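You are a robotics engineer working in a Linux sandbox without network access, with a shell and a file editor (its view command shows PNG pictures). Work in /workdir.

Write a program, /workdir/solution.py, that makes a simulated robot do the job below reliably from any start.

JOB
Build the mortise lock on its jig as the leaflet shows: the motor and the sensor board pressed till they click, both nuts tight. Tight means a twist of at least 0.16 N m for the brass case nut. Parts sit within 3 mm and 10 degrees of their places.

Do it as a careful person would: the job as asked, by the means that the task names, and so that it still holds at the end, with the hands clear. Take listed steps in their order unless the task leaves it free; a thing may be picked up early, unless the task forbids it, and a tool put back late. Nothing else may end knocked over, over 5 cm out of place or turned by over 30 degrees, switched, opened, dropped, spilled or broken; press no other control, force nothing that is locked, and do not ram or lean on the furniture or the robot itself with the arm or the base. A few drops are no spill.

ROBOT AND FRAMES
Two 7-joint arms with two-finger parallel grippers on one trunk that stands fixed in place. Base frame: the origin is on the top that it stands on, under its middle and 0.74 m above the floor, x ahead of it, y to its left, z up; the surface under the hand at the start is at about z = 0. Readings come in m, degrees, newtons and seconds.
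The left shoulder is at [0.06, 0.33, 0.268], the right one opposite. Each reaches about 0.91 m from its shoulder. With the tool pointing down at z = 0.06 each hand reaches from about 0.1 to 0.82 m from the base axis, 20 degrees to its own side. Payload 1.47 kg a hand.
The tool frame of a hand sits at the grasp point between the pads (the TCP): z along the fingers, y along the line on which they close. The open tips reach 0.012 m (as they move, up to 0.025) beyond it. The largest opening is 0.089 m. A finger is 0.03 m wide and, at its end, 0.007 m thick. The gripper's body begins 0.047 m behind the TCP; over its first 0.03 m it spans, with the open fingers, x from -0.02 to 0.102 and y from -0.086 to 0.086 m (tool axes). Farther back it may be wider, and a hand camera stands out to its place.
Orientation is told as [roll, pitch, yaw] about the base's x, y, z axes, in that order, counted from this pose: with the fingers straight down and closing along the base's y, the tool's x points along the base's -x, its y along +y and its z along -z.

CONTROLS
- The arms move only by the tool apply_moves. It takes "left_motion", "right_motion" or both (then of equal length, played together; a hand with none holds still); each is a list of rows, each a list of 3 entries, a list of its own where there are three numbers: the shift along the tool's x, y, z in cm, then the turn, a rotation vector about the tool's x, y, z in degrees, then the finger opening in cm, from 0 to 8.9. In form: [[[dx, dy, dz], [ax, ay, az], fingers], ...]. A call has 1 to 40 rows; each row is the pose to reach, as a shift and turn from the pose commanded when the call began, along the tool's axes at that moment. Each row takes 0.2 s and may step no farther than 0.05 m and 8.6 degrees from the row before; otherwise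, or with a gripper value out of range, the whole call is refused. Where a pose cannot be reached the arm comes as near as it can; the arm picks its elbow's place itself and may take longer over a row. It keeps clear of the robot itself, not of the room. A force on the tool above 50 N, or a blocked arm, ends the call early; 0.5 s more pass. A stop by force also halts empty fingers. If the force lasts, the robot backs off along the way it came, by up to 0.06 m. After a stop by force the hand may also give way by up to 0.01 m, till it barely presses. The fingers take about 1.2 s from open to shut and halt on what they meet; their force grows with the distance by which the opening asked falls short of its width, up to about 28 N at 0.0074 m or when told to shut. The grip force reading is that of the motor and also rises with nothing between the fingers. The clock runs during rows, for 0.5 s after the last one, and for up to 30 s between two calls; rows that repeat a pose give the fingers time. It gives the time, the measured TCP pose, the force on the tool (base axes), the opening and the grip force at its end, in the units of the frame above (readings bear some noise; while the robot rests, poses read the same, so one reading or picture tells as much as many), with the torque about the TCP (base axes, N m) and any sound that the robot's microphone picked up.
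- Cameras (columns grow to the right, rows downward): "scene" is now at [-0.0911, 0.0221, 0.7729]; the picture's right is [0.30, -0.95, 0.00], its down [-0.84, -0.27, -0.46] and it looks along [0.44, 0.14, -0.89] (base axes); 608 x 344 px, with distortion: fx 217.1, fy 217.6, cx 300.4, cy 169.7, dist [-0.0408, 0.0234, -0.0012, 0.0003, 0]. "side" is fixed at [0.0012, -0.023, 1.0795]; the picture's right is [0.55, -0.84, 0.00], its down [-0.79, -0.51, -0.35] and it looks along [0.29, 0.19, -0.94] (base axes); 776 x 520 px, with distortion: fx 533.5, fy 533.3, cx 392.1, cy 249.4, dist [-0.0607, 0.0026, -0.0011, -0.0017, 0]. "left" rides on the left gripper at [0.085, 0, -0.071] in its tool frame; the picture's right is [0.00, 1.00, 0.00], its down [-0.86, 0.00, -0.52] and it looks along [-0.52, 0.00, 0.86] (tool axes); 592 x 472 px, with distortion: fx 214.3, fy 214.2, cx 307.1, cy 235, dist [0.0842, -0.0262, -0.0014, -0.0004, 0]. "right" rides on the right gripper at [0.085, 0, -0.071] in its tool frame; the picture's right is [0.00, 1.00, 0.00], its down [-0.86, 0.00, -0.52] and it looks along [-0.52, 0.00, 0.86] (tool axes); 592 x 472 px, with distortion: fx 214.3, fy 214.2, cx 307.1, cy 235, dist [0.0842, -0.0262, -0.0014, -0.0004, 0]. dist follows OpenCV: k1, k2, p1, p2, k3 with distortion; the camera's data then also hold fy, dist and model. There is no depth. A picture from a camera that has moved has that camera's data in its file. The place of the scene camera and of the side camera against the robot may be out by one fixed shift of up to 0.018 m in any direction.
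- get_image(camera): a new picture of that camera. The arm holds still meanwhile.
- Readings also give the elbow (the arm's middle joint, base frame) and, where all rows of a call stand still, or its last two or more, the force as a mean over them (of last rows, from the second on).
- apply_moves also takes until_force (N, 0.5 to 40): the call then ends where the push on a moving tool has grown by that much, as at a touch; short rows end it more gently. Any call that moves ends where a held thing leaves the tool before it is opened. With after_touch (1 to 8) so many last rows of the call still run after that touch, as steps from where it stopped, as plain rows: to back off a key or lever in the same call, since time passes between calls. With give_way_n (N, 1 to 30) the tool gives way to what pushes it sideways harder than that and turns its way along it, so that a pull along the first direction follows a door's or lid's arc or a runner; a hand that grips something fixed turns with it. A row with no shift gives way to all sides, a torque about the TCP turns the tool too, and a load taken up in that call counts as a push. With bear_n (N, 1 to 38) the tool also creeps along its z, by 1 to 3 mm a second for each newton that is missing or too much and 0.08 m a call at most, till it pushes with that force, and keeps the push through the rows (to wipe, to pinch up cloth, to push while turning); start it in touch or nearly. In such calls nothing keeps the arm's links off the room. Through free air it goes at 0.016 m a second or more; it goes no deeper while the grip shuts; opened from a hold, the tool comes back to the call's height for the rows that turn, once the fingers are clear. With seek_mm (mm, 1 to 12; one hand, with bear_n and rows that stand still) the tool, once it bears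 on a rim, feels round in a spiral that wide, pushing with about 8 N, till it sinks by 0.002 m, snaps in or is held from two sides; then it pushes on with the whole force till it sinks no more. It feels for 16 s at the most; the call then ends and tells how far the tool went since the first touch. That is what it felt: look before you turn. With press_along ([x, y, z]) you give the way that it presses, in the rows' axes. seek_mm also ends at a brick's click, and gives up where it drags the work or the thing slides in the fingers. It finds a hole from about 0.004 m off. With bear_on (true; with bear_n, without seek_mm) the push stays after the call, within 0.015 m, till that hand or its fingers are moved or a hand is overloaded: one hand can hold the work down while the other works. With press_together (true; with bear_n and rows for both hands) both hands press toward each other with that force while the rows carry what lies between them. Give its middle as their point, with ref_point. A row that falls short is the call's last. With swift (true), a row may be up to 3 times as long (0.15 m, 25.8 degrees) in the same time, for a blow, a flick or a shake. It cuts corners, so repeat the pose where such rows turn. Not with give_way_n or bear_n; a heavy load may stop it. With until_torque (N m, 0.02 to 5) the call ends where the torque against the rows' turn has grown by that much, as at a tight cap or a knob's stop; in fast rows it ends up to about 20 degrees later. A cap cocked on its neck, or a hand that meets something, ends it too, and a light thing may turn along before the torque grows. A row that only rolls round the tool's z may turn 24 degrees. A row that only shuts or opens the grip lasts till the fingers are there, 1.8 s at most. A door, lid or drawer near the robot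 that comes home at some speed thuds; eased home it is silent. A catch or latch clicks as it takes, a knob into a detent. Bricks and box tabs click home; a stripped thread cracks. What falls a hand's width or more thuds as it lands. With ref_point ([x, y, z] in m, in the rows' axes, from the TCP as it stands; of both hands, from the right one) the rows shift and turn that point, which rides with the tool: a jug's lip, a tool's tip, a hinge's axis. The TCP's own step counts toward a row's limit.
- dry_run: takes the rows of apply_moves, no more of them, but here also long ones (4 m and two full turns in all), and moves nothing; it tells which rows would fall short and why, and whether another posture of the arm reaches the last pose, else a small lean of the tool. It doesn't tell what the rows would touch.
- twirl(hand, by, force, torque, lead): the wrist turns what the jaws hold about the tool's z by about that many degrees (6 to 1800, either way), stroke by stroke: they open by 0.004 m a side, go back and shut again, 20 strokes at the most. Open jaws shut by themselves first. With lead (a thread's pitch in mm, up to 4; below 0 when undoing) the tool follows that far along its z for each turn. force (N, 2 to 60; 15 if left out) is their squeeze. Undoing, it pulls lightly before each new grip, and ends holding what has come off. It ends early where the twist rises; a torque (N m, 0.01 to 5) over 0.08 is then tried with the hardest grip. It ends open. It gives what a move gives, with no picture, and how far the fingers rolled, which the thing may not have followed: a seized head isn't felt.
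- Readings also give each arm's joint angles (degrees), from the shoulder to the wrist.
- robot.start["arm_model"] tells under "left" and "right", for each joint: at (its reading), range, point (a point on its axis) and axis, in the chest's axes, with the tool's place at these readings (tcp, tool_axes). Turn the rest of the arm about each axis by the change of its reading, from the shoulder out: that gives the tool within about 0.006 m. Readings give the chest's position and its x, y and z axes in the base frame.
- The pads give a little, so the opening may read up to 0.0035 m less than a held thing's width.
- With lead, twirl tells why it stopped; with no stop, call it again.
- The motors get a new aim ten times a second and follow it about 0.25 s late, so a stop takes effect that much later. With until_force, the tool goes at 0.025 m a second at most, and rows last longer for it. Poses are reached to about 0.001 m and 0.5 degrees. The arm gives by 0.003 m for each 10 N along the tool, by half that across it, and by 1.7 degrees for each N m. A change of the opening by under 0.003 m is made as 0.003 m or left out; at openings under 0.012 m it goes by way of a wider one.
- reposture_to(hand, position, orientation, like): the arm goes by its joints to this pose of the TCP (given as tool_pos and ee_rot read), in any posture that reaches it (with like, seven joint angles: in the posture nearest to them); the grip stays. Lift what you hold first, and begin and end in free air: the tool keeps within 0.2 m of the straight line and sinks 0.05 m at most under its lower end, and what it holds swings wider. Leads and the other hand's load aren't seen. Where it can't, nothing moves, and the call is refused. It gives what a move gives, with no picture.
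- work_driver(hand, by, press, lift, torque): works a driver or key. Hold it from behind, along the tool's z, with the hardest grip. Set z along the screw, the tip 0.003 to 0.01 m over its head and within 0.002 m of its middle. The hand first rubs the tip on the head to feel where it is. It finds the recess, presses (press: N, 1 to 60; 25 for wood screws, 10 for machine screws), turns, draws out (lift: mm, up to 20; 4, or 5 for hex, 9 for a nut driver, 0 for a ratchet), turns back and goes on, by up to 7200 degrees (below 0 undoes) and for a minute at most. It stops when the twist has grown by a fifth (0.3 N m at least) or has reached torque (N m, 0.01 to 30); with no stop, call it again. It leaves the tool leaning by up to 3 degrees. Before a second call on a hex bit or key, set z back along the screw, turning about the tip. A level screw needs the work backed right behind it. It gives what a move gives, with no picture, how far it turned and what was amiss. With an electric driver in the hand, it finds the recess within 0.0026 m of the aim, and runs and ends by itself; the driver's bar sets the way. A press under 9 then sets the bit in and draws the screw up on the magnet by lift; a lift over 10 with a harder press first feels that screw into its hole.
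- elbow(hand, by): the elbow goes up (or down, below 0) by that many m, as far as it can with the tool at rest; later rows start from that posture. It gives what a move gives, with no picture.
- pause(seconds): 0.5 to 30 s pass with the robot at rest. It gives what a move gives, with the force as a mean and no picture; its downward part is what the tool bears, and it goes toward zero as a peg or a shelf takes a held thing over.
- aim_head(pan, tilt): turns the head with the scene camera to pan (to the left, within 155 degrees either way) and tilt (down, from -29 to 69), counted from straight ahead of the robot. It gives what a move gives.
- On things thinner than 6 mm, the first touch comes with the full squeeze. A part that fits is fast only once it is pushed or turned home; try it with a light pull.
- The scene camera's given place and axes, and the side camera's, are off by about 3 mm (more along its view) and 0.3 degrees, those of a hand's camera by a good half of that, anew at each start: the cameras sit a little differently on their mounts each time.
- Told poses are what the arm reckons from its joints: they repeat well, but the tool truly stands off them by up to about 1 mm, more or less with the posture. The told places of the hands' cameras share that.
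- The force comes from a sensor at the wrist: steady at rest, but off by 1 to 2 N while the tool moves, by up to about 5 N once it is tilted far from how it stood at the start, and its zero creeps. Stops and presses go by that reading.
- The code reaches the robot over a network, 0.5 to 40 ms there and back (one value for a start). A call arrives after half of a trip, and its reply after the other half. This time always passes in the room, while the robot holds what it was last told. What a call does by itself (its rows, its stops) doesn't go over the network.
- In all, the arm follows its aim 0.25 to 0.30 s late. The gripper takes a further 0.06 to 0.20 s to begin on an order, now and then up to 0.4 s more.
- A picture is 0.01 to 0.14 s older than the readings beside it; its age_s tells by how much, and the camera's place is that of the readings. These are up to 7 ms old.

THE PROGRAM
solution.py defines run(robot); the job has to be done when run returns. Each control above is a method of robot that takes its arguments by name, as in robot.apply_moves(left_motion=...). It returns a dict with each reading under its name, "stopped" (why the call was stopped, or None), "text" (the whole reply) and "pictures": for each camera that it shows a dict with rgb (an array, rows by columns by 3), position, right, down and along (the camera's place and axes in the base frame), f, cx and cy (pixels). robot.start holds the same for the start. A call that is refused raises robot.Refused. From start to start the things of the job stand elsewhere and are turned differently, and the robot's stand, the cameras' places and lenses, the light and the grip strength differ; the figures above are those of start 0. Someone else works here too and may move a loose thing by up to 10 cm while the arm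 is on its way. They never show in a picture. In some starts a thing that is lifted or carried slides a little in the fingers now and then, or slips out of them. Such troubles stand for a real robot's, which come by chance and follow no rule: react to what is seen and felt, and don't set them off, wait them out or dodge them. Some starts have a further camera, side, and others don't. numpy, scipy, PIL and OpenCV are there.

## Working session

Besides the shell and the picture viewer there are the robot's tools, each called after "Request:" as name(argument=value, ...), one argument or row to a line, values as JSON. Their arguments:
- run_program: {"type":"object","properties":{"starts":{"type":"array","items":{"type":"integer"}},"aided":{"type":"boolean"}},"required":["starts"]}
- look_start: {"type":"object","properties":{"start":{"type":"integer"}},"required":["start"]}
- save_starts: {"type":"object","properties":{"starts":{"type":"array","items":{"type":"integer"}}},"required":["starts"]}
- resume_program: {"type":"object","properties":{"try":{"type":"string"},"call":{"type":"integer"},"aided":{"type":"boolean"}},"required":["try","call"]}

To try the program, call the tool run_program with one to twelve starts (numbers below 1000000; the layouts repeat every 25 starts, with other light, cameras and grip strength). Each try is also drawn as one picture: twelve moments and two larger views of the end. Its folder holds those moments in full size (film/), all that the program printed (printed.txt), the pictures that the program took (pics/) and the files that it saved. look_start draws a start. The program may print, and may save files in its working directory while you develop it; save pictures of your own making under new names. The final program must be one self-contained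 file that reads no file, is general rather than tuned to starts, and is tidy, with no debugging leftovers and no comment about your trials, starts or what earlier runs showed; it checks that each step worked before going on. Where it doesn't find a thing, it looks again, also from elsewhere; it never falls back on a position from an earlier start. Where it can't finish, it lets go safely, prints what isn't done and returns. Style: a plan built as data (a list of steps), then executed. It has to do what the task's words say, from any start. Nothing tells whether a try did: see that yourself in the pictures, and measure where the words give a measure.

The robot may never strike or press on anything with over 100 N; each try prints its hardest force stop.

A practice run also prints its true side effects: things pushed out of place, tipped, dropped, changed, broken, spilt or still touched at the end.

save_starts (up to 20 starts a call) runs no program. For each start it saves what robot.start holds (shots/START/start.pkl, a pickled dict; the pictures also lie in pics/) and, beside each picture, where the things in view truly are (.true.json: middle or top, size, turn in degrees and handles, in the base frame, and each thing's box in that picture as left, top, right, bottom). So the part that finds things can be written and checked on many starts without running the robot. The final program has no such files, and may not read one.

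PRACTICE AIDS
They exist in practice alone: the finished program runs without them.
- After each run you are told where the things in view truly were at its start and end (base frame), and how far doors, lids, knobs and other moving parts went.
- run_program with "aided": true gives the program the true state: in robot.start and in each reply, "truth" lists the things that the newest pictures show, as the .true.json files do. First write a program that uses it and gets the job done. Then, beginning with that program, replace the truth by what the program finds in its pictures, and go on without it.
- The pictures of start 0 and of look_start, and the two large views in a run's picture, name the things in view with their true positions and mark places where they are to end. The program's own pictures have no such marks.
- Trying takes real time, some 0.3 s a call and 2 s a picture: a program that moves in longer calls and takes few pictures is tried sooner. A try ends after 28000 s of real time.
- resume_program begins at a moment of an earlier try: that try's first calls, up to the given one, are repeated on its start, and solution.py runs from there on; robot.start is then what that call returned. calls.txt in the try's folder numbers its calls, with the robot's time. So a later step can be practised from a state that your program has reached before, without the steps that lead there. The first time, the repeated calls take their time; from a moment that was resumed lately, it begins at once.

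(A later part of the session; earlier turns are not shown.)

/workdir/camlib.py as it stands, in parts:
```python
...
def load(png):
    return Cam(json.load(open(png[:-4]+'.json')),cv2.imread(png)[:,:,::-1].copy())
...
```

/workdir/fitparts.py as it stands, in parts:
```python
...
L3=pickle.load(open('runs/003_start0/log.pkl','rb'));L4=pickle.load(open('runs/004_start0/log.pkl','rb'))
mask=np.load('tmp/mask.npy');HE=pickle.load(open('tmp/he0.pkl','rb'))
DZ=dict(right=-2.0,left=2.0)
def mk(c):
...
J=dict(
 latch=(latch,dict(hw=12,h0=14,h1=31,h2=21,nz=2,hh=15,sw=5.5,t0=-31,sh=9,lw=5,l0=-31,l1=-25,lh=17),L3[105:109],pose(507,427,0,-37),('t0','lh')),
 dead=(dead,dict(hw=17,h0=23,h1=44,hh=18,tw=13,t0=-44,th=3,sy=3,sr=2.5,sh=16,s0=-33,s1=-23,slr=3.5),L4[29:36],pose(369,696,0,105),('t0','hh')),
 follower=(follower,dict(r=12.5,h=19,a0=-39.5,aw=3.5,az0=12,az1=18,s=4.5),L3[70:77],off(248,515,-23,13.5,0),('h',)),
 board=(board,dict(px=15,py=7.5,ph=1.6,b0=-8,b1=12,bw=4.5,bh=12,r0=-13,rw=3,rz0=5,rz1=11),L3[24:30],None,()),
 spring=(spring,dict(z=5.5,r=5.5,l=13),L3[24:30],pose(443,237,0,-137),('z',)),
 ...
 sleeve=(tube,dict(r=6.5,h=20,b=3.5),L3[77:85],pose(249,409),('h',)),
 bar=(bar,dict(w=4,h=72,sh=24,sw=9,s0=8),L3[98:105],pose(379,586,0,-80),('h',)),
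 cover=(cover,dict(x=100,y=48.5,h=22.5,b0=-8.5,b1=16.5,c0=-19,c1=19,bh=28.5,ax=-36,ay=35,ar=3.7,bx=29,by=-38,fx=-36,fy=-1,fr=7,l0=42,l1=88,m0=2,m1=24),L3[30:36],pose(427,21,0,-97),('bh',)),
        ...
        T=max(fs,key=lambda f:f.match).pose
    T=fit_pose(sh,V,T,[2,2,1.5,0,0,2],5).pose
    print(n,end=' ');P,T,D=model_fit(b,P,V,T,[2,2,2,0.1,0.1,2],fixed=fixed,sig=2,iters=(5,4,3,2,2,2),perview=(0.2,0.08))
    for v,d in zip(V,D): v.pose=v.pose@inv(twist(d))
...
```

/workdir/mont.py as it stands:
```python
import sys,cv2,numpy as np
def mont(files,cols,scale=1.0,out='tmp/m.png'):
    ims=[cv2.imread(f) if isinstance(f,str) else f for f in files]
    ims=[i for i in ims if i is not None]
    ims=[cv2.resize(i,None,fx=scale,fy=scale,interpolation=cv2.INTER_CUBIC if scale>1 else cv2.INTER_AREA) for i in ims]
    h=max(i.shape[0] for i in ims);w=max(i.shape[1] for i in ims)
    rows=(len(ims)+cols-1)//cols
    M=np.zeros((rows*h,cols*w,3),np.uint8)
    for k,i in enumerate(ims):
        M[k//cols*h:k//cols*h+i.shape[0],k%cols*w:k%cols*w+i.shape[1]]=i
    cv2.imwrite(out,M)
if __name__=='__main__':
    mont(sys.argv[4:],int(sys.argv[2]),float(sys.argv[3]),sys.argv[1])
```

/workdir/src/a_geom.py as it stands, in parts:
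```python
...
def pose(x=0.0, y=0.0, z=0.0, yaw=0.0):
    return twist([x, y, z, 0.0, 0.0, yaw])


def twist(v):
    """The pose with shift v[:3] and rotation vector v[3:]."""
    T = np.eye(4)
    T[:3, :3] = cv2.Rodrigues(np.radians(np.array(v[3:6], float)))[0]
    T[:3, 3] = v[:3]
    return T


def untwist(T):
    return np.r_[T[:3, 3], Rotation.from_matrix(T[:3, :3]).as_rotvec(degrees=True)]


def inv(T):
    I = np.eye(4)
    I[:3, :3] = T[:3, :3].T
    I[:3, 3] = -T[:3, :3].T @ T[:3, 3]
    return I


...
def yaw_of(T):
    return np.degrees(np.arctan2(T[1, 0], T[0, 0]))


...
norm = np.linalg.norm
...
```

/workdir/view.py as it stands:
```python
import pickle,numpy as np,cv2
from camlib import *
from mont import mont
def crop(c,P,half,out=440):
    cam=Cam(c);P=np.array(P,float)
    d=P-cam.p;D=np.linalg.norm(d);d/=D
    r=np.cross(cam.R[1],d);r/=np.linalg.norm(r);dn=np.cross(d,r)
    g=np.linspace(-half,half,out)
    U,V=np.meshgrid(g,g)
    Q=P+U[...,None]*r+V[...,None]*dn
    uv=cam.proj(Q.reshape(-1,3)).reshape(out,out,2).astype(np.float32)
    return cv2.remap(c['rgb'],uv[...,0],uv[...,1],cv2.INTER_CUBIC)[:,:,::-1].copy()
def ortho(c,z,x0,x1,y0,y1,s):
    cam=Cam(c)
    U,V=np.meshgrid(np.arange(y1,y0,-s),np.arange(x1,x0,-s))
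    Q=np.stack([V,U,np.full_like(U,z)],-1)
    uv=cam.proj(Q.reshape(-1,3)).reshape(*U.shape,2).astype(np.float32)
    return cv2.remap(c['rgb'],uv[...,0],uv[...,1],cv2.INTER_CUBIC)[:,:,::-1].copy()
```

View /workdir/tmp/m.png

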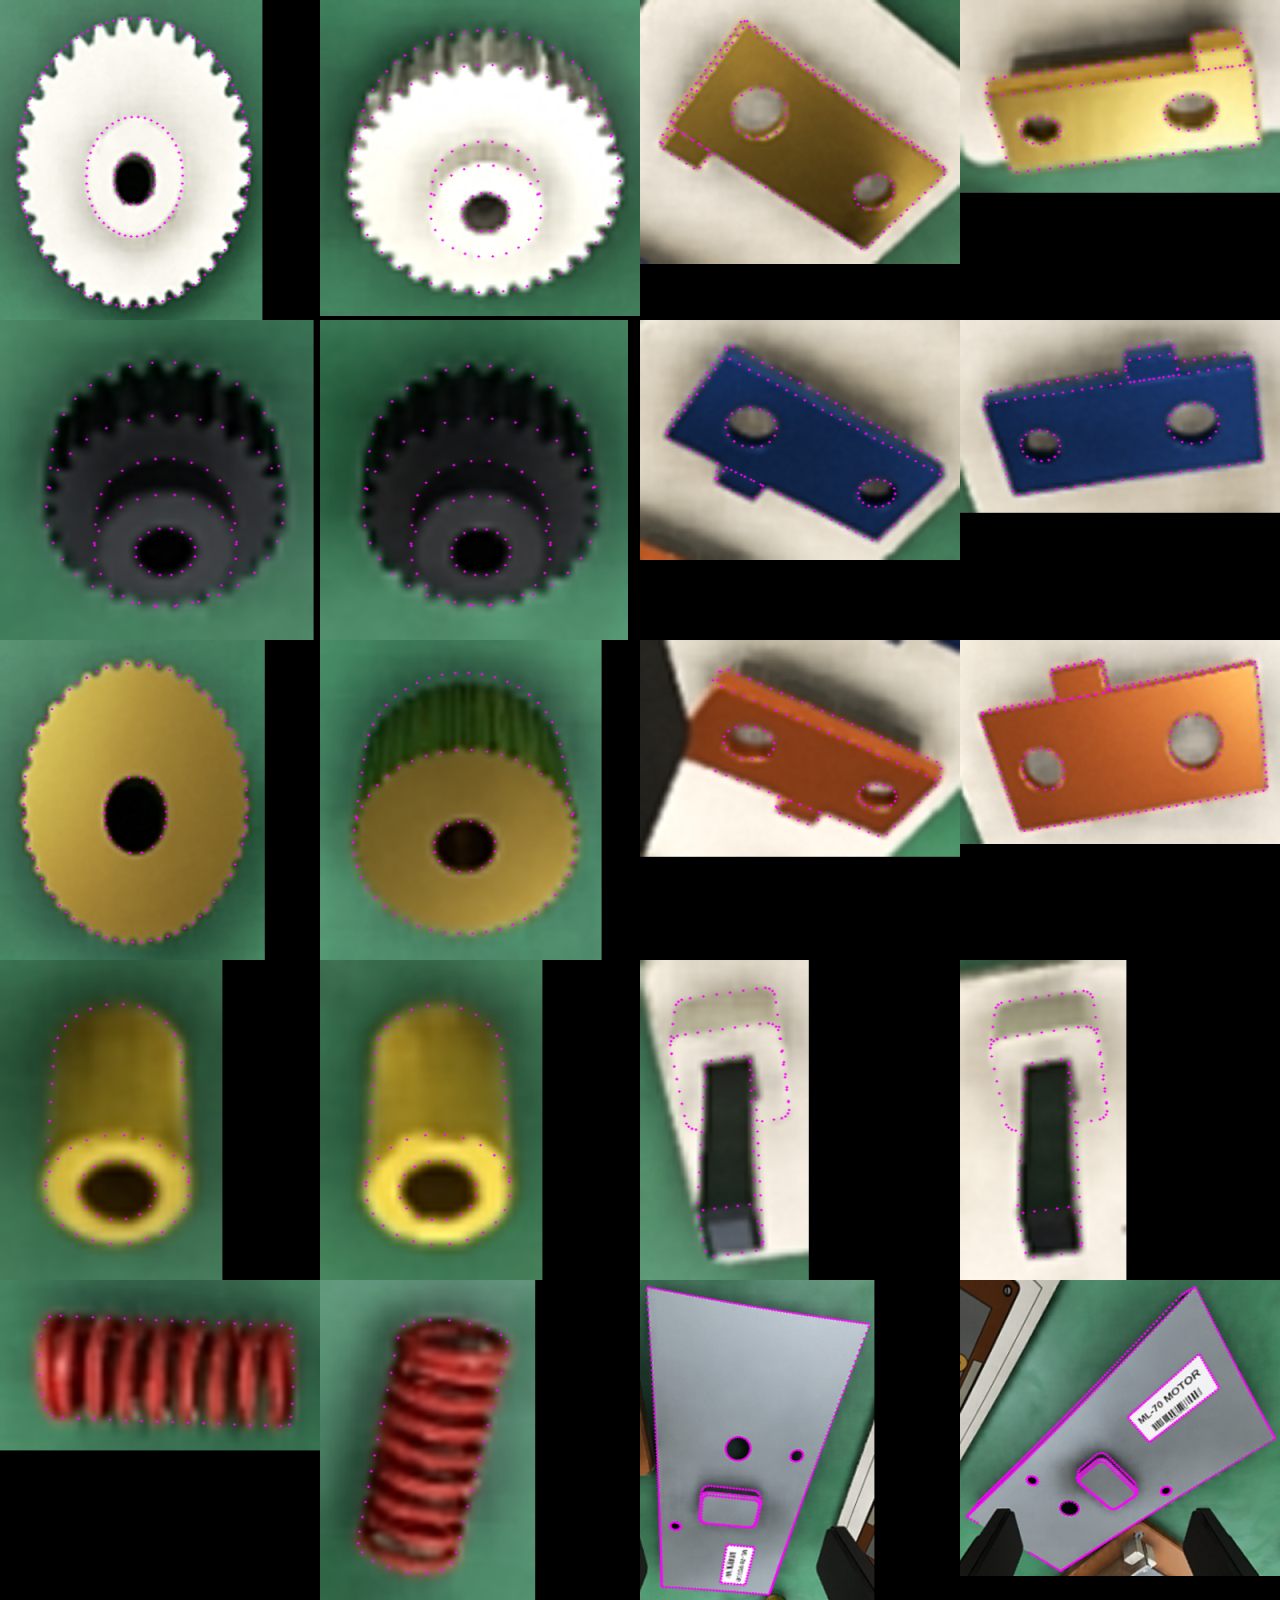

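```bash
cd /workdir && python - <<'E'
s=open('fitparts.py').read()
s=s.replace("DZ=dict(right=-2.0,left=2.0)","DZ=dict(right=-3.5,left=0.5)")
s=s.replace("hw=12,h0=14,h1=31,h2=21,nz=2,hh=15,sw=5.5,t0=-31,sh=9,lw=5,l0=-31,l1=-25,lh=17","hw=12,h0=11,h1=31,h2=19,nz=2,hh=14,sw=6,t0=-31,sh=9,lw=6,l0=-30,l1=-24,lh=17")
s=s.replace("h0=23,h1=44,hh=18,tw=13,t0=-44,th=3,sy=3,sr=2.5,sh=16,s0=-33,s1=-23,slr=3.5","h0=22,h1=44,hh=15,tw=13,t0=-44,th=5,sy=3,sr=3,sh=17.5,s0=-36,s1=-25,slr=3.5").replace("('t0','hh')","('t0',)").replace("('t0','lh')","('t0',)")
s=s.replace("px=15,py=7.5,ph=1.6,b0=-8,b1=12,bw=4.5,bh=12,r0=-13,rw=3,rz0=5,rz1=11),L3[24:30],None","px=15,py=7,ph=2.5,b0=-8,b1=12,bw=4.5,bh=14,r0=-13,rw=2.5,rz0=6,rz1=12),L3[24:30],pose(434.4,190.7,0,-15.5)")
s=s.replace("[2,2,1.5,0,0,2]","[2,2,0,0,0,2]").replace("[2,2,2,0.1,0.1,2]","[2,2,0.05,0.1,0.1,2]").replace("h=22.5","h=18.5").replace("('bh',)","()").replace("-80),('h',))","-80),())").replace("sh=24,sw=9,s0=8","sh=24,sw=9.7,s0=8")
open('fitparts.py','w').write(s)
E
python fitparts.py cover latch dead board bar| cut -c1-330; python - <<'E'
import cv2,pickle,numpy as np
m=cv2.imread('/workdir/tmp/m.png')[400:]
cv2.imwrite('/workdir/tmp/m.png',cv2.resize(m,None,fx=0.7,fy=0.7,interpolation=cv2.INTER_AREA))
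L=pickle.load(open('/workdir/runs/004_start0/log.pkl','rb'))
ims=[]
for i,(x0,x1) in ((0,(100,260)),(4,(200,400)),(10,(240,380))):
    a=(255*(L[i]['rgb'][240:420,x0:x1,::-1]/255.)**0.55).astype(np.uint8);ims.append(cv2.resize(a,None,fx=3.4,fy=3.4,interpolation=cv2.INTER_CUBIC))
cv2.imwrite('/workdir/tmp/m2.png',np.concatenate(ims,1))
E
```

```text
cover match 0.793 pose [426.93  21.26   0.03   0.04  -0.05 -97.12]
x=100.22, y=48.73, h=18.21(±0.2), b0=-8.63, b1=16.88, c0=-20.40, c1=19.17, bh=27.78(±0.1), ax=-36.12, ay=35.44, ar=3.79, bx=29.07, by=-37.69, fx=-36.11, fy=-0.64, fr=7.47, l0=43.02, l1=89.36, m0=2.29, m1=24.57
latch match 0.753 pose [507.41 427.41   0.01   0.02  -0.07 -36.63]
hw=12.11, h0=10.84(±0.2), h1=31.26(±0.2), h2=18.99(±0.2), nz=2.14(±0.3), hh=13.78(±0.1), sw=5.93, sh=9.06(±0.1), lw=5.89, l0=-31.31(±0.2), l1=-23.81(±0.2), lh=16.33(±0.2)
dead match 0.742 pose [369.21 696.65  -0.02  -0.03  -0.15 105.56]
hw=16.82, h0=22.02, h1=44.26, hh=13.23, tw=12.94, th=3.59, sy=2.91, sr=2.83, sh=16.35(±0.2), s0=-35.59(±0.2), s1=-24.98(±0.2), slr=3.42
board match 0.596 pose [434.35 190.67   0.     0.02  -0.02 -15.45]
px=15.39, py=7.41, ph=2.71(±0.2), b0=-7.34, b1=12.92(±0.1), bw=4.89, bh=13.74(±0.2), r0=-12.26(±0.1), rw=2.83, rz0=6.38(±0.4), rz1=13.57(±0.2)
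bar match 0.663 pose [379.76 585.81  -0.     0.05  -0.01 -80.63]
w=3.97, h=70.32(±0.2), sh=24.12(±0.3), sw=9.72, s0=7.42(±0.4)
```

View /workdir/tmp/m.png

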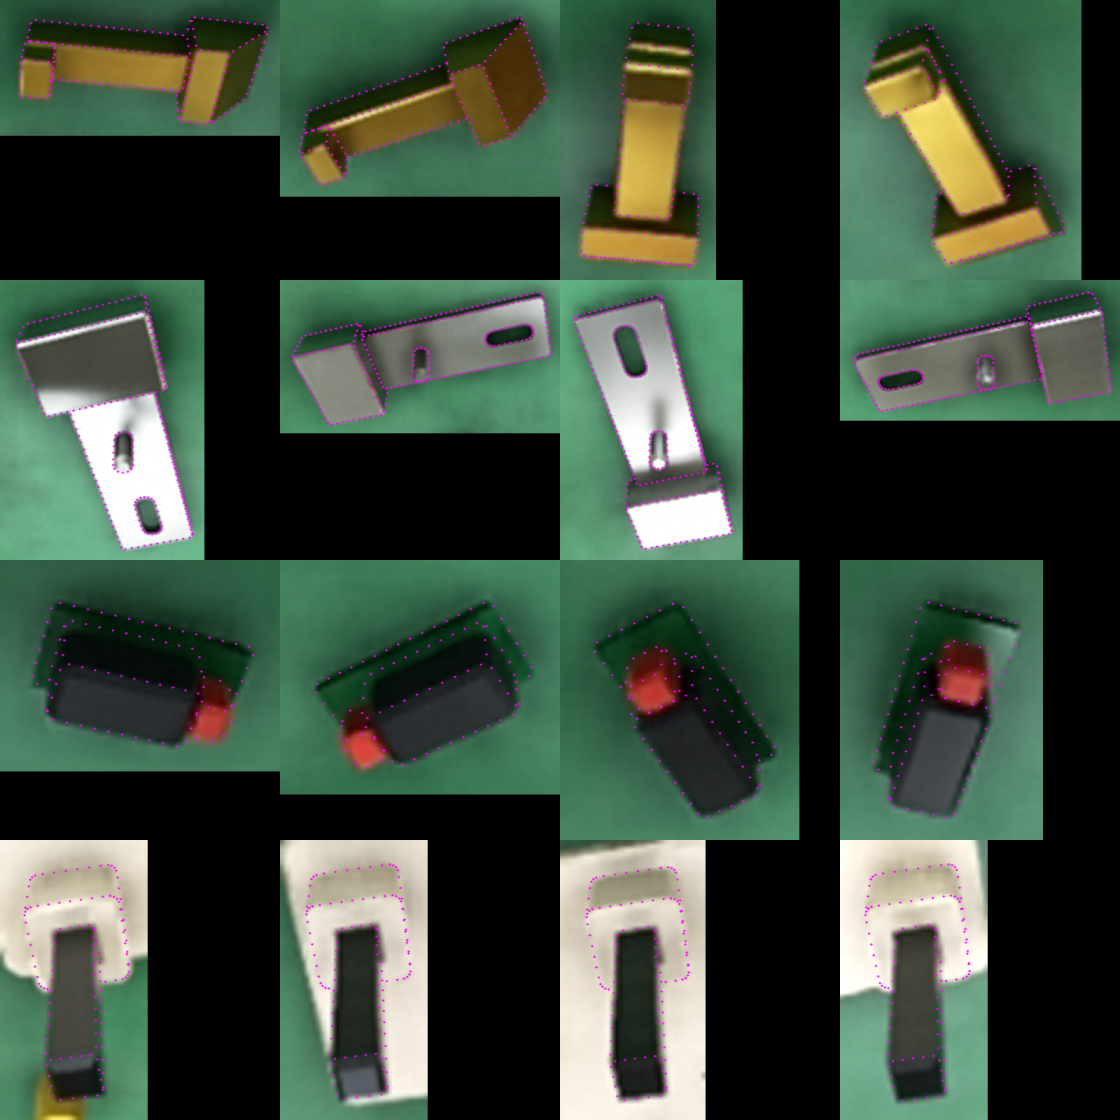

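View /workdir/tmp/m2.png

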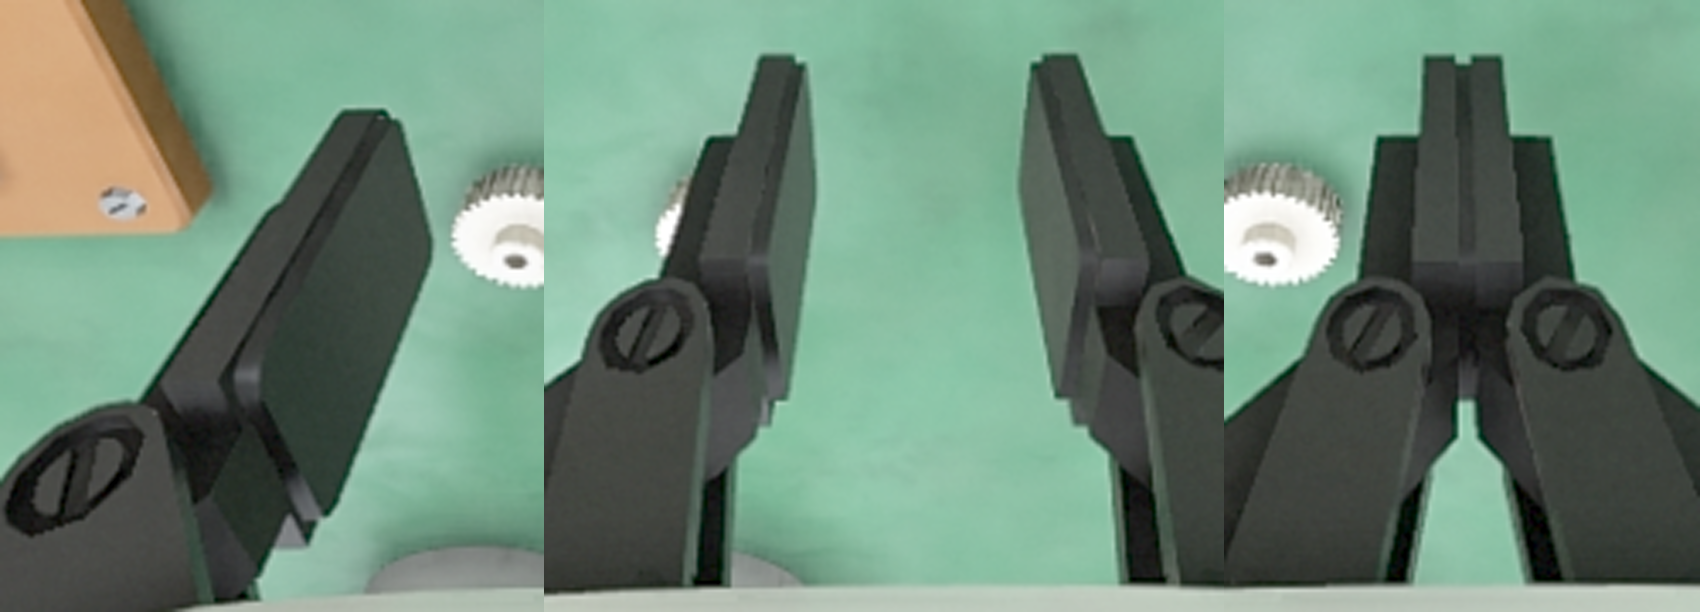

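```bash
cd /workdir && ls shots/1 shots/1/pics; python - <<'E'
import pickle,numpy as np,cv2
from view import *
np.set_printoptions(precision=3,suppress=True,linewidth=200)
ims=[]
for k in range(12):
    s=pickle.load(open(f'shots/{k}/start.pkl','rb'))
    print(k,s['left_tool_pos'],s['left_ee_rot'],s['right_tool_pos'],s['right_ee_rot'],s['chest position'],s['head pan, tilt'],list(s['pictures']),s['pictures']['scene']['position'])
    c=s['pictures'].get('side',s['pictures']['scene'])
    c=s['pictures']['scene']
    ims.append(ortho(c,0,-0.05,0.85,-0.55,0.95,0.0025))
for j in s['arm_model']['left'] if isinstance(s['arm_model']['left'],list) else s['arm_model']['left'].items(): print(j)
print([k for k in s])
mont(ims,3,1,'tmp/m.png')
E
```

```text
shots/1:
pics
start.pkl

shots/1/pics:
000_left.json
000_left.png
000_left.true.json
000_right.json
000_right.png
000_right.true.json
000_scene.json
000_scene.png
000_scene.true.json
000_side.json
000_side.png
000_side.true.json
0 [0.4334, 0.4721, 0.3038] [0.0, 0.0, -0.2] [0.5163, 0.0064, 0.2952] [0.0, 0.0, 0.0] [0.0001, -0.0, 0.268] [17.7, 62.4] ['scene', 'right', 'left', 'side'] [-0.091  0.022  0.773]
1 [0.3748, 0.5022, 0.3366] [0.0, 0.0, -0.1] [0.3879, 0.0501, 0.322] [0.0, 0.1, 0.0] [0.0001, -0.0001, 0.268] [15.7, 57.6] ['scene', 'right', 'left', 'side'] [-0.084  0.021  0.779]
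2 [0.3689, 0.5239, 0.3631] [0.0, 0.0, 0.0] [0.39, 0.0298, 0.2826] [0.0, 0.1, -0.1] [0.0001, -0.0001, 0.2681] [19.4, 62.7] ['scene', 'right', 'left', 'side'] [-0.092  0.024  0.772]
3 [0.3416, 0.5271, 0.3631] [-0.1, 0.0, -0.1] [0.3896, 0.0373, 0.3514] [0.0, -0.1, -0.1] [0.0001, 0.0, 0.2679] [13.4, 61.3] ['scene', 'right', 'left', 'side'] [-0.088  0.017  0.774]
4 [0.3902, 0.439, 0.316] [0.0, 0.0, -0.1] [0.4632, 0.0012, 0.2916] [0.0, -0.1, 0.0] [-0.0001, 0.0001, 0.268] [20.7, 62.8] ['scene', 'right', 'left', 'side'] [-0.093  0.025  0.772]
5 [0.3586, 0.5307, 0.3628] [0.0, 0.0, -0.1] [0.3885, 0.0496, 0.278] [0.0, 0.0, 0.0] [0.0001, -0.0001, 0.268] [17.5, 59.8] ['scene', 'right', 'left', 'side'] [-0.088  0.023  0.776]
6 [0.369, 0.4565, 0.363] [0.0, 0.0, 0.0] [0.4618, 0.0275, 0.2992] [0.0, 0.0, 0.0] [-0.0001, -0.0001, 0.2681] [10.9, 59.6] ['scene', 'right', 'left', 'side'] [-0.085  0.015  0.776]
7 [0.352, 0.5353, 0.363] [0.0, 0.0, -0.1] [0.3846, 0.0747, 0.3105] [0.0, -0.2, 0.0] [0.0002, -0.0, 0.268] [16.6, 63.3] ['scene', 'right', 'left', 'side'] [-0.092  0.02   0.772]
8 [0.4023, 0.4981, 0.2635] [0.0, 0.0, -0.1] [0.3877, 0.0503, 0.3377] [0.0, 0.0, 0.0] [0.0, 0.0001, 0.2681] [9.2, 61.8] ['scene', 'right', 'left', 'side'] [-0.088  0.012  0.774]
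9 [0.3646, 0.4691, 0.3408] [0.0, 0.0, 0.0] [0.3902, 0.0342, 0.2746] [0.0, 0.0, -0.1] [0.0, 0.0001, 0.2679] [20.7, 59.4] ['scene', 'right', 'left', 'side'] [-0.088  0.027  0.777]
10 [0.3351, 0.5129, 0.3627] [0.0, 0.0, 0.0] [0.3895, 0.0401, 0.3125] [-0.1, 0.1, -0.1] [-0.0, 0.0, 0.268] [13.2, 61.0] ['scene', 'right', 'left', 'side'] [-0.088  0.017  0.775]
11 [0.4149, 0.4416, 0.3229] [0.0, 0.0, 0.0] [0.3851, 0.0676, 0.3377] [0.0, 0.0, 0.0] [0.0001, 0.0, 0.2681] [16.2, 60.7] ['scene', 'right', 'left', 'side'] [-0.088  0.021  0.775]
('at', [-31.31, -21.32, 11.39, 122.03, 4.25, 78.92, 158.51])
('range', [[-175.0, 175.0], [-116.0, 118.0], [-175.0, 175.0], [-3.0, 181.0], [-175.0, 175.0], [-95.0, 178.0], [-175.0, 175.0]])
('point', [[0.06, 0.33, 0.0], [0.06, 0.33, 0.0], [-0.031, 0.2746, 0.273], [0.0153, 0.2907, 0.2917], [0.344, 0.414, 0.3018], [0.344, 0.414, 0.3018], [0.4148, 0.4417, 0.2048]])
('axis', [[0.0, 0.0, -1.0], [-0.5197, 0.8544, 0.0], [0.3106, 0.1889, -0.9316], [-0.3522, 0.9332, 0.0718], [-0.9132, -0.3594, 0.192], [-0.3664, 0.9305, -0.0009], [-0.0006, 0.0007, 1.0]])
('slides', [False, False, False, False, False, False, False])
('tcp', [0.4149, 0.4416, 0.055])
('tool_axes', [[-1.0, 0.0, -0.0006], [0.0, 1.0, -0.0007], [0.0006, -0.0007, -1.0]])
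['stopped', 'text', 't', 'left_tool_pos', 'left_ee_rot', 'left_ft_force', 'left_moment', 'left_opening', 'left_grip_force', 'left_joint angles', 'left_elbow', 'right_tool_pos', 'right_ee_rot', 'right_ft_force', 'right_moment', 'right_opening', 'right_grip_force', 'right_joint angles', 'right_elbow', 'chest position', 'chest axes', 'head pan, tilt', 'pictures', 'arm_model']
```

View /workdir/tmp/m.png

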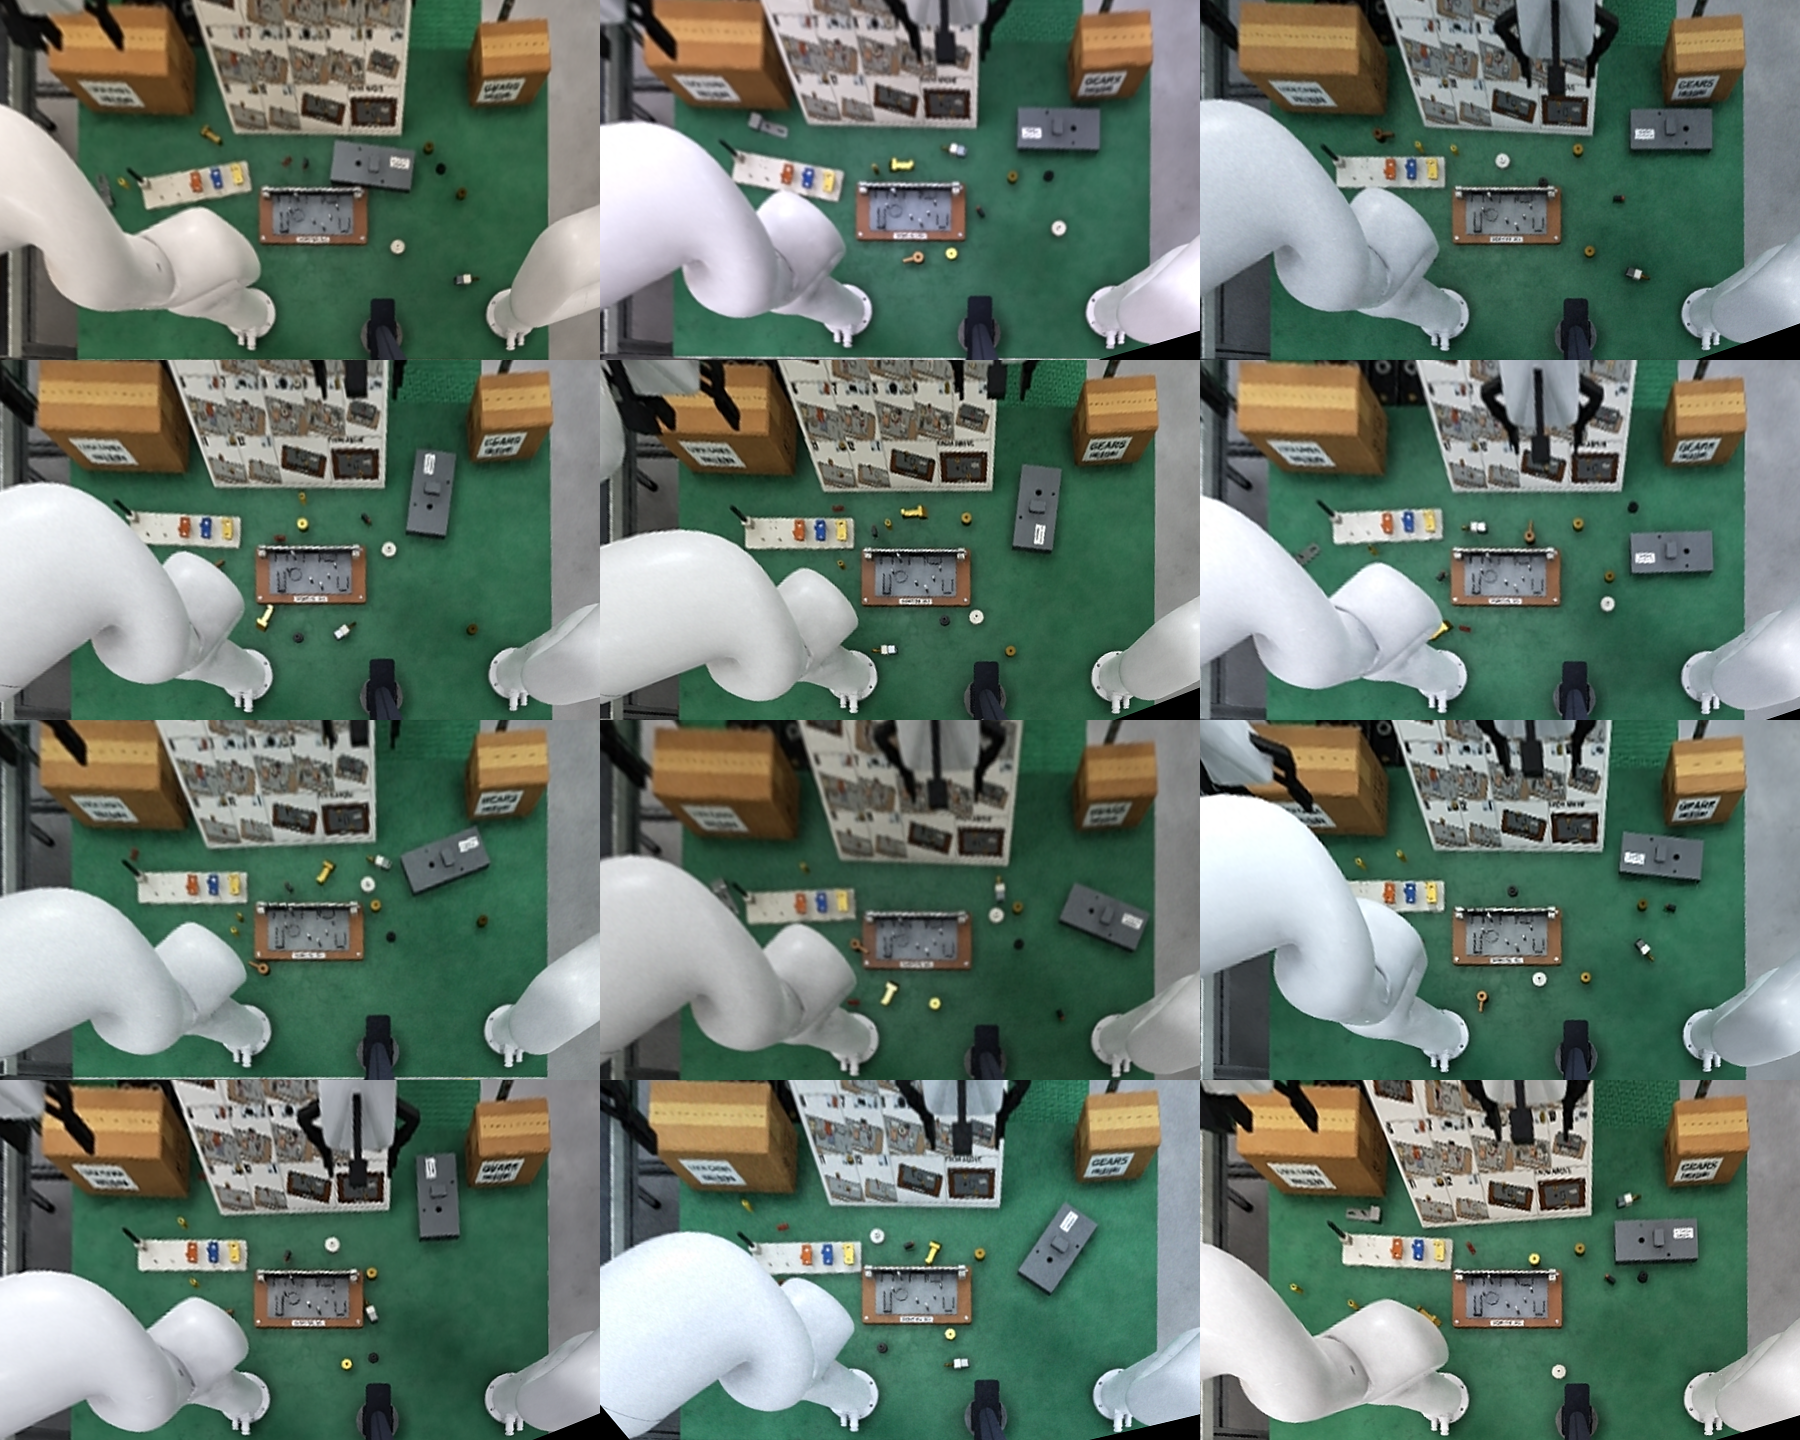

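```bash
cd /workdir && grep -E "^small|push|still|^touch" runs/004_start0/printed.txt | head -60 | cut -c1-150; grep -n "right_tool_pos" -B3 -A22 runs/004_start0/printed.txt | head -40 | cut -c1-250
```

```text
touch 0 0.0 [ 0.3  -0.09  0.02] [-0.1 -0.1  0.8] stopped in row 13 (right hand): the force on the tool changed by as much as was asked; the commanded 
   still [300.  -90.5  24.5] [-0.1 -0.1  0.7]
   still [300.  -90.5  24.5] [ 0.  -0.1  0.7]
   push [300.  -90.5  24. ] [300.  -90.5  24.5] [ 0.  -0.1  0.7] 0.0
   push [300.  -90.5  23.5] [300.  -90.5  24.5] [-0.6 -0.8  3.4] 0.0
   push [300.  -90.5  23. ] [300.  -90.5  24.5] [-0.7 -0.9  3.4] 0.0
   push [300.  -90.5  22.5] [300.  -90.5  24.5] [-1.5 -1.7  6.3] 0.0
touch 1.3 0.0127 [ 0.3  -0.09  0.03] [-0.2 -0.2  0.6] stopped in row 12 (right hand): the force on the tool changed by as much as was asked; the comma
   still [299.8 -89.9  25.4] [ 0.  -0.1  0.3]
   still [299.8 -89.9  25.4] [-0.1 -0.2  0.1]
   push [299.8 -89.9  24.9] [299.8 -89.9  25.4] [-0.1 -0.2  0.3] 0.0127
   push [299.8 -89.9  24.4] [299.8 -89.9  25.4] [-1.  -0.8  3. ] 0.0127
   push [299.8 -89.9  23.9] [299.8 -89.9  25.4] [-1.  -0.7  3.1] 0.0127
   push [299.8 -89.9  23.4] [299.8 -89.9  25.4] [-1.9 -1.8  6.1] 0.0127
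touch 2.5 0.0248 [ 0.3  -0.09  0.03] [ 0.2 -0.4  0.8] stopped in row 12 (right hand): the force on the tool changed by as much as was asked; the comma
   still [300.4 -89.9  25.4] [ 0.1 -0.4  0.6]
   still [300.4 -89.9  25.4] [ 0.  -0.3  0.6]
   push [300.4 -89.9  24.9] [300.4 -89.9  25.4] [ 0.  -0.4  0.6] 0.0248
   push [300.4 -89.9  24.4] [300.4 -89.9  25.4] [-0.8 -1.   3.3] 0.0248
   push [300.4 -89.9  23.9] [300.4 -89.9  25.4] [-0.8 -1.   3.3] 0.0248
   push [300.4 -89.9  23.4] [300.4 -89.9  25.4] [-1.6 -2.   6.1] 0.0248
touch 4.5 0.0447 [ 0.3  -0.09  0.02] [ 0.  -0.2  0.7] stopped in row 13 (right hand): the force on the tool changed by as much as was asked; the comma
   still [299.5 -90.   23.8] [-0.1 -0.2  0.5]
   still [299.5 -90.   23.8] [-0.2 -0.4  0.6]
   push [299.5 -90.   23.3] [299.5 -90.   23.8] [-0.1 -0.3  0.6] 0.0447
   push [299.5 -90.   22.8] [299.5 -90.   23.8] [-0.9 -1.   3.3] 0.0447
   push [299.5 -90.   22.3] [299.5 -90.   23.8] [-0.9 -0.9  3.3] 0.0447
   push [299.5 -90.   21.8] [299.5 -89.9  23.7] [-1.8 -1.7  6. ] 0.0452
touch 7 0.07 [ 0.3  -0.09  0.02] [ 0.  -0.1  0.5] stopped in row 18 (right hand): the force on the tool changed by as much as was asked; the commanded
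   still [300.2 -89.7  19. ] [ 0.  -0.2  0.4]
   still [300.2 -89.7  19. ] [-0.1 -0.1  0.4]
   push [300.2 -89.7  18.5] [300.2 -89.7  19. ] [ 0.  -0.1  0.3] 0.07
   push [300.2 -89.7  18. ] [300.2 -89.5  18.9] [-0.8 -0.5  2.9] 0.07
   push [300.2 -89.7  17.5] [300.2 -89.5  18.9] [-0.7 -0.7  2.8] 0.07
   push [300.2 -89.7  17. ] [300.2 -89.4  18.8] [-1.7 -1.5  5.6] 0.0705
small [300.2 -89.8  60. ] [ 0.3 -0.1 -0.6] [0.0, 0.0, -179.8]
small [300.4 -89.6  60. ] [-0.1 -0.3 -0.7] [0.0, 0.0, -179.8]
small [300.6 -89.4  60. ] [-0.3 -0.5 -0.6] [0.0, 0.0, -179.8]
small [300.8 -89.2  60. ] [-0.5 -0.7 -0.6] [0.0, 0.0, -179.8]
small [301. -89.  60.] [ 0.5 -0.5 -0.6] [0.0, 0.0, -179.8]
small [301.2 -88.8  60. ] [0.  0.3 0.2] [0.0, 0.0, -179.8]
small [301. -89.  60.] [0.2 0.4 0.1] [0.0, 0.0, -179.8]
small [300.8 -89.2  60. ] [0.4 0.6 0.1] [0.0, 0.0, -179.8]
small [300.6 -89.4  60. ] [-0.3 -0.6  0.1] [0.0, 0.0, -179.8]
small [300.4 -89.6  60. ] [ 0.  -0.2  0.2] [0.0, 0.0, -179.8]
small [300.2 -89.8  60. ] [ 0.2 -0.1  0.1] [0.0, 0.0, -179.8]
small [300. -90.  60.] [0.4 0.1 0.2] [0.0, 0.0, -179.8]
small [301. -89.  60.] [0.3 0.6 0.5] [0.0, 0.0, -179.8]
small [301. -89.  60.] [0.2 0.5 0.4] [0.0, 0.0, -179.8]
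small [301. -89.  60.] [0.2 0.5 0.4] [0.0, 0.0, -179.8]
small [300. -90.  60.] [0.4 0.  0.1] [0.0, 0.0, -179.9]
small [300. -90.  60.] [0.3 0.  0. ] [0.0, 0.0, -179.8]
small [300. -90.  60.] [0.4 0.  0. ] [0.0, 0.0, -179.8]
22-left_grip_force: 0.0
23-left_joint angles: [-48.2, -37.5, -0.7, 137.8, -0.4, 79.6, 41.4]
24-left_elbow: [-0.032, 0.2289, 0.5322]
25:right_tool_pos: [0.3, -0.0905, 0.0245]
26-right_ee_rot: [-0.1, 0.1, -179.9]
27-right_ft_force: [-0.1, -0.1, 0.8]
28-right_moment: [0.02, 0.01, 0.0]
29-right_opening: 0.0
30-right_grip_force: 22.6
31-right_joint angles: [41.1, 1.8, 3.8, 156.1, -0.4, 22.0, 45.1]
32-right_elbow: [0.104, -0.2871, 0.5591]
33-right joints allow a turn about the tool's z of: [130.0, -220.0]
34-chest position: [0.0001, -0.0, 0.268]
35-chest axes: [[1.0, 0.0, 0.0], [0.0, 1.0, 0.0], [0.0, 0.0, 1.0]]
36-head pan, tilt: [17.7, 62.4]
37-stopped in row 13 (right hand): the force on the tool changed by as much as was asked; the commanded pose now lies on the row's line, as far along as the tool got
38-   still [300.  -90.5  24.5] [-0.1 -0.1  0.7]
39-   still [300.  -90.5  24.5] [ 0.  -0.1  0.7]
40-   push [300.  -90.5  24. ] [300.  -90.5  24.5] [ 0.  -0.1  0.7] 0.0
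41-   push [300.  -90.5  23.5] [300.  -90.5  24.5] [-0.6 -0.8  3.4] 0.0
42-   push [300.  -90.5  23. ] [300.  -90.5  24.5] [-0.7 -0.9  3.4] 0.0
43-   push [300.  -90.5  22.5] [300.  -90.5  24.5] [-1.5 -1.7  6.3] 0.0
44-   up [300.  -90.5  42.5] [299.9 -89.9  42.4] [-0.1 -0.3  0.3]
45-STOP stopped in row 12 (right hand): the force on the tool changed by as much as was asked; the commanded pose now lies on the row's line, as far along as the tool got err 0.0254 0.1 [ 0.3  -0.09  0.03] [ 40.9   1.7   4.  155.8  -0.3  22.5  45.1]
46-touch 1.3 0.0127 [ 0.3  -0.09  0.03] [-0.2 -0.2  0.6] stopped in row 12 (right hand): the force on the tool changed by as much as was asked; the commanded pose now lies on the row's line, as far along as the tool got
47-   still [299.8 -89.9  25.4] [ 0.  -0.1  0.3]
```

```bash
mkdir -p /workdir/exp && cd /workdir && cat > exp/arm0.py <<'E'
import pickle,time
np.set_printoptions(precision=2,suppress=True,linewidth=200)
DOWN=np.diag([-1.,1,-1,1])
def hand_pose(x,y,z,yaw,lean=(0,0)):
    return pose(x,y,z)@twist([0,0,0,lean[0],lean[1],0])@pose(yaw=yaw)@DOWN
def split(T):
    up=-T[:3,2];ax=np.array([-up[1],up[0]]);s=norm(ax);lean=ax/max(s,1e-9)*np.degrees(np.arctan2(s,up[2]))
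    return T[:3,3].copy(),yaw_of(twist([0,0,0,-lean[0],-lean[1],0])@T@DOWN),lean
LOG=[]
class Arm:
    def __init__(s,robot,side):
        s.r=robot;s.side=side;s.base=np.array([60,330 if side=='left' else -330.]);s.take(robot.start);s.aim=s.T.copy();s.gap=89
    def take(s,d):
        s.d=d;T=np.eye(4);T[:3,:3]=Rotation.from_euler('xyz',d[s.side+'_ee_rot'],degrees=True).as_matrix();T[:3,3]=1000*np.array(d[s.side+'_tool_pos'])
        s.T=T@DOWN;s.q=np.array(d[s.side+'_joint angles']);s.F=np.array(d[s.side+'_ft_force']);s.w=1000*d[s.side+'_opening'];s.p=T[:3,3];return d
    def az(s,p): return np.degrees(np.arctan2(p[1]-s.base[1],p[0]-s.base[0]))
    def route(s,A,B,step=40,turn=8.3):
        p,y0,l0=split(A);q,y1,l1=split(B);a0,a1=s.az(p),s.az(q)
        y0=a0+(y0-a0)%360;y1=a1+(y1-a1)%360;r0,r1=norm(p[:2]-s.base),norm(q[:2]-s.base)
        L=norm([r1-r0,max(r0,r1)*np.radians(a1-a0),q[2]-p[2]])
        n=max(1,int(np.ceil(max(L/step,np.hypot(abs(y1-y0),norm(l1-l0))*1.05/turn))));out=[]
        for t in np.arange(1,n+1)/n:
            a=np.radians(a0+(a1-a0)*t);x=p+(q-p)*t
            if L>100: x[:2]=s.base+(r0+(r1-r0)*t)*np.array([np.cos(a),np.sin(a)])
            out.append(hand_pose(*x,y0+(y1-y0)*t,l0+(l1-l0)*t))
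        return out
    def rows(s,poses):
        v=[untwist(inv(s.aim)@T) for T in poses]
        return {s.side+'_motion':[[(x[:3]/10).tolist(),x[3:].tolist(),s.gap/10] for x in v]}
    def play(s,poses,**kw):
        while poses:
            part,poses=poses[:40],poses[40:]
            d=s.take(s.r.apply_moves(**s.rows(part),**kw));s.aim=part[-1]
            e=untwist(inv(s.aim)@s.T)
            if d['stopped'] or norm(e[:3])>4 or norm(e[3:])>2:
                if not kw: print('STOP',d['stopped'],e,s.q,d['text'].split('\n')[-1][:200])
                s.aim=s.T.copy();return False
        return True
    def go(s,B,gap=None,step=40,turn=8.3,hold=0,**kw):
        if gap is not None:s.gap=gap
        return s.play(s.route(s.aim,B,step,turn)+[B]*hold,**kw)
    def to(s,x,y,z,yaw,lean=(0,0),**kw): return s.go(hand_pose(x,y,z,yaw,lean),**kw)
    def by(s,x=0,y=0,z=0,**kw): return s.go(pose(x,y,z)@s.aim,**kw)
    def roll(s,yaw):
        p,y,l=split(s.aim);return s.go(hand_pose(*p,yaw,l),turn=23)
    def dry(s,*goals):
        P=[];A=s.aim
        for B in goals: P+=s.route(A,B,100,40);A=B
        return s.r.dry_run(**s.rows(P))['text']
    def elbow(s,by=0.3):
        t=s.d['t'];s.take(s.r.elbow(hand=s.side,by=by));print('elbow',s.q,s.d['t']-t,untwist(inv(s.aim)@s.T),s.d['text'].split('\n')[-1][:150])
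    def pic(s,tag='',cam=None):
        d=s.r.get_image(camera=cam or s.side);c=dict(d['pictures'][cam or s.side])
        c.update(side=cam or s.side,tag=tag,T=s.T,q=s.q,w=s.w,truth=d.get('truth'));LOG.append(c);return c
def save(name='log.pkl'): pickle.dump(LOG,open(name,'wb'))
E
cat > exp/e5.py <<'E'
def run(robot):
    L=Arm(robot,'left');R=Arm(robot,'right')
    L.to(200,620,300,0);print(L.q)
    R.to(300,0,250,0);print(R.q);R.elbow()
    R.roll(-90);print('roll',R.q,R.d['t']);R.roll(-180);print('roll',R.q,R.d['t']);R.roll(90);print('roll',R.q,R.d['t']);R.elbow()
    R.to(300,150,100,-90);print(R.q);R.elbow()
    for i in range(16):
        R.by(x=0.15);print('x',(R.T-R.aim)[:3,3],R.p,R.q)
    for i in range(3):
        R.by(hold=3);print('hold',(R.T-R.aim)[:3,3])
    for i in range(6):
        R.by(z=3);R.by(z=-3);print('back',(R.T-R.aim)[:3,3],R.d['right_ee_rot'])
    for i in range(6):
        R.by(z=-3,step=1);print('down',(R.T-R.aim)[:3,3],R.d['right_ee_rot'])
    for i in range(6):
        R.play([pose(z=2)@R.aim,R.aim]);print('hop',(R.T-R.aim)[:3,3],R.d['right_ee_rot'])
    R.to(300,0,200,-90)
    print('--- other arm near left column')
    seen=set()
    def show(tag,t):
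        print(tag,'OK' if 'every row' in t else t[:230] if len(seen)<6 else 'no '+t[t.find('row'):][:70]);
        if 'every row' not in t: seen.add(tag)
    for r in (200,160,130,110,90):
        for lean in (0,20,35):
            for yaw in (-90,180):
                x,y=60+r,330
                show(f'R r{r} lean{lean} yaw{yaw}',R.dry(hand_pose(300,250,120,yaw,(0,lean)),hand_pose(x,y,100,yaw,(0,lean)),hand_pose(x,y,27,yaw,(0,lean))))
    R.to(300,-100,200,180);R.elbow()
    print('--- own column')
    for r in (220,200,160,130,110,90):
        for lean in (0,15,30,45):
            for yaw in (-90,180):
                x,y=60+r,-330
                show(f'R own r{r} lean{lean} yaw{yaw}',R.dry(hand_pose(360,-330,150,yaw,(0,lean)),hand_pose(x,y,100,yaw,(0,lean)),hand_pose(x,y,27,yaw,(0,lean))))
    t=[t for t in robot.start['truth'] if 'motor' in t['name']][0];print(t);c=np.array(t['centre'])*1000
    for yaw in (90,135,180,-135,-90,-45,0):
        R.to(c[0],c[1],45,yaw,hold=2);R.pic('motor')
    R.by(z=100);R.elbow()
    save()
E
cat src/a_geom.py src/b_edges.py exp/arm0.py exp/e5.py > solution.py
```

```text
(no output)
```

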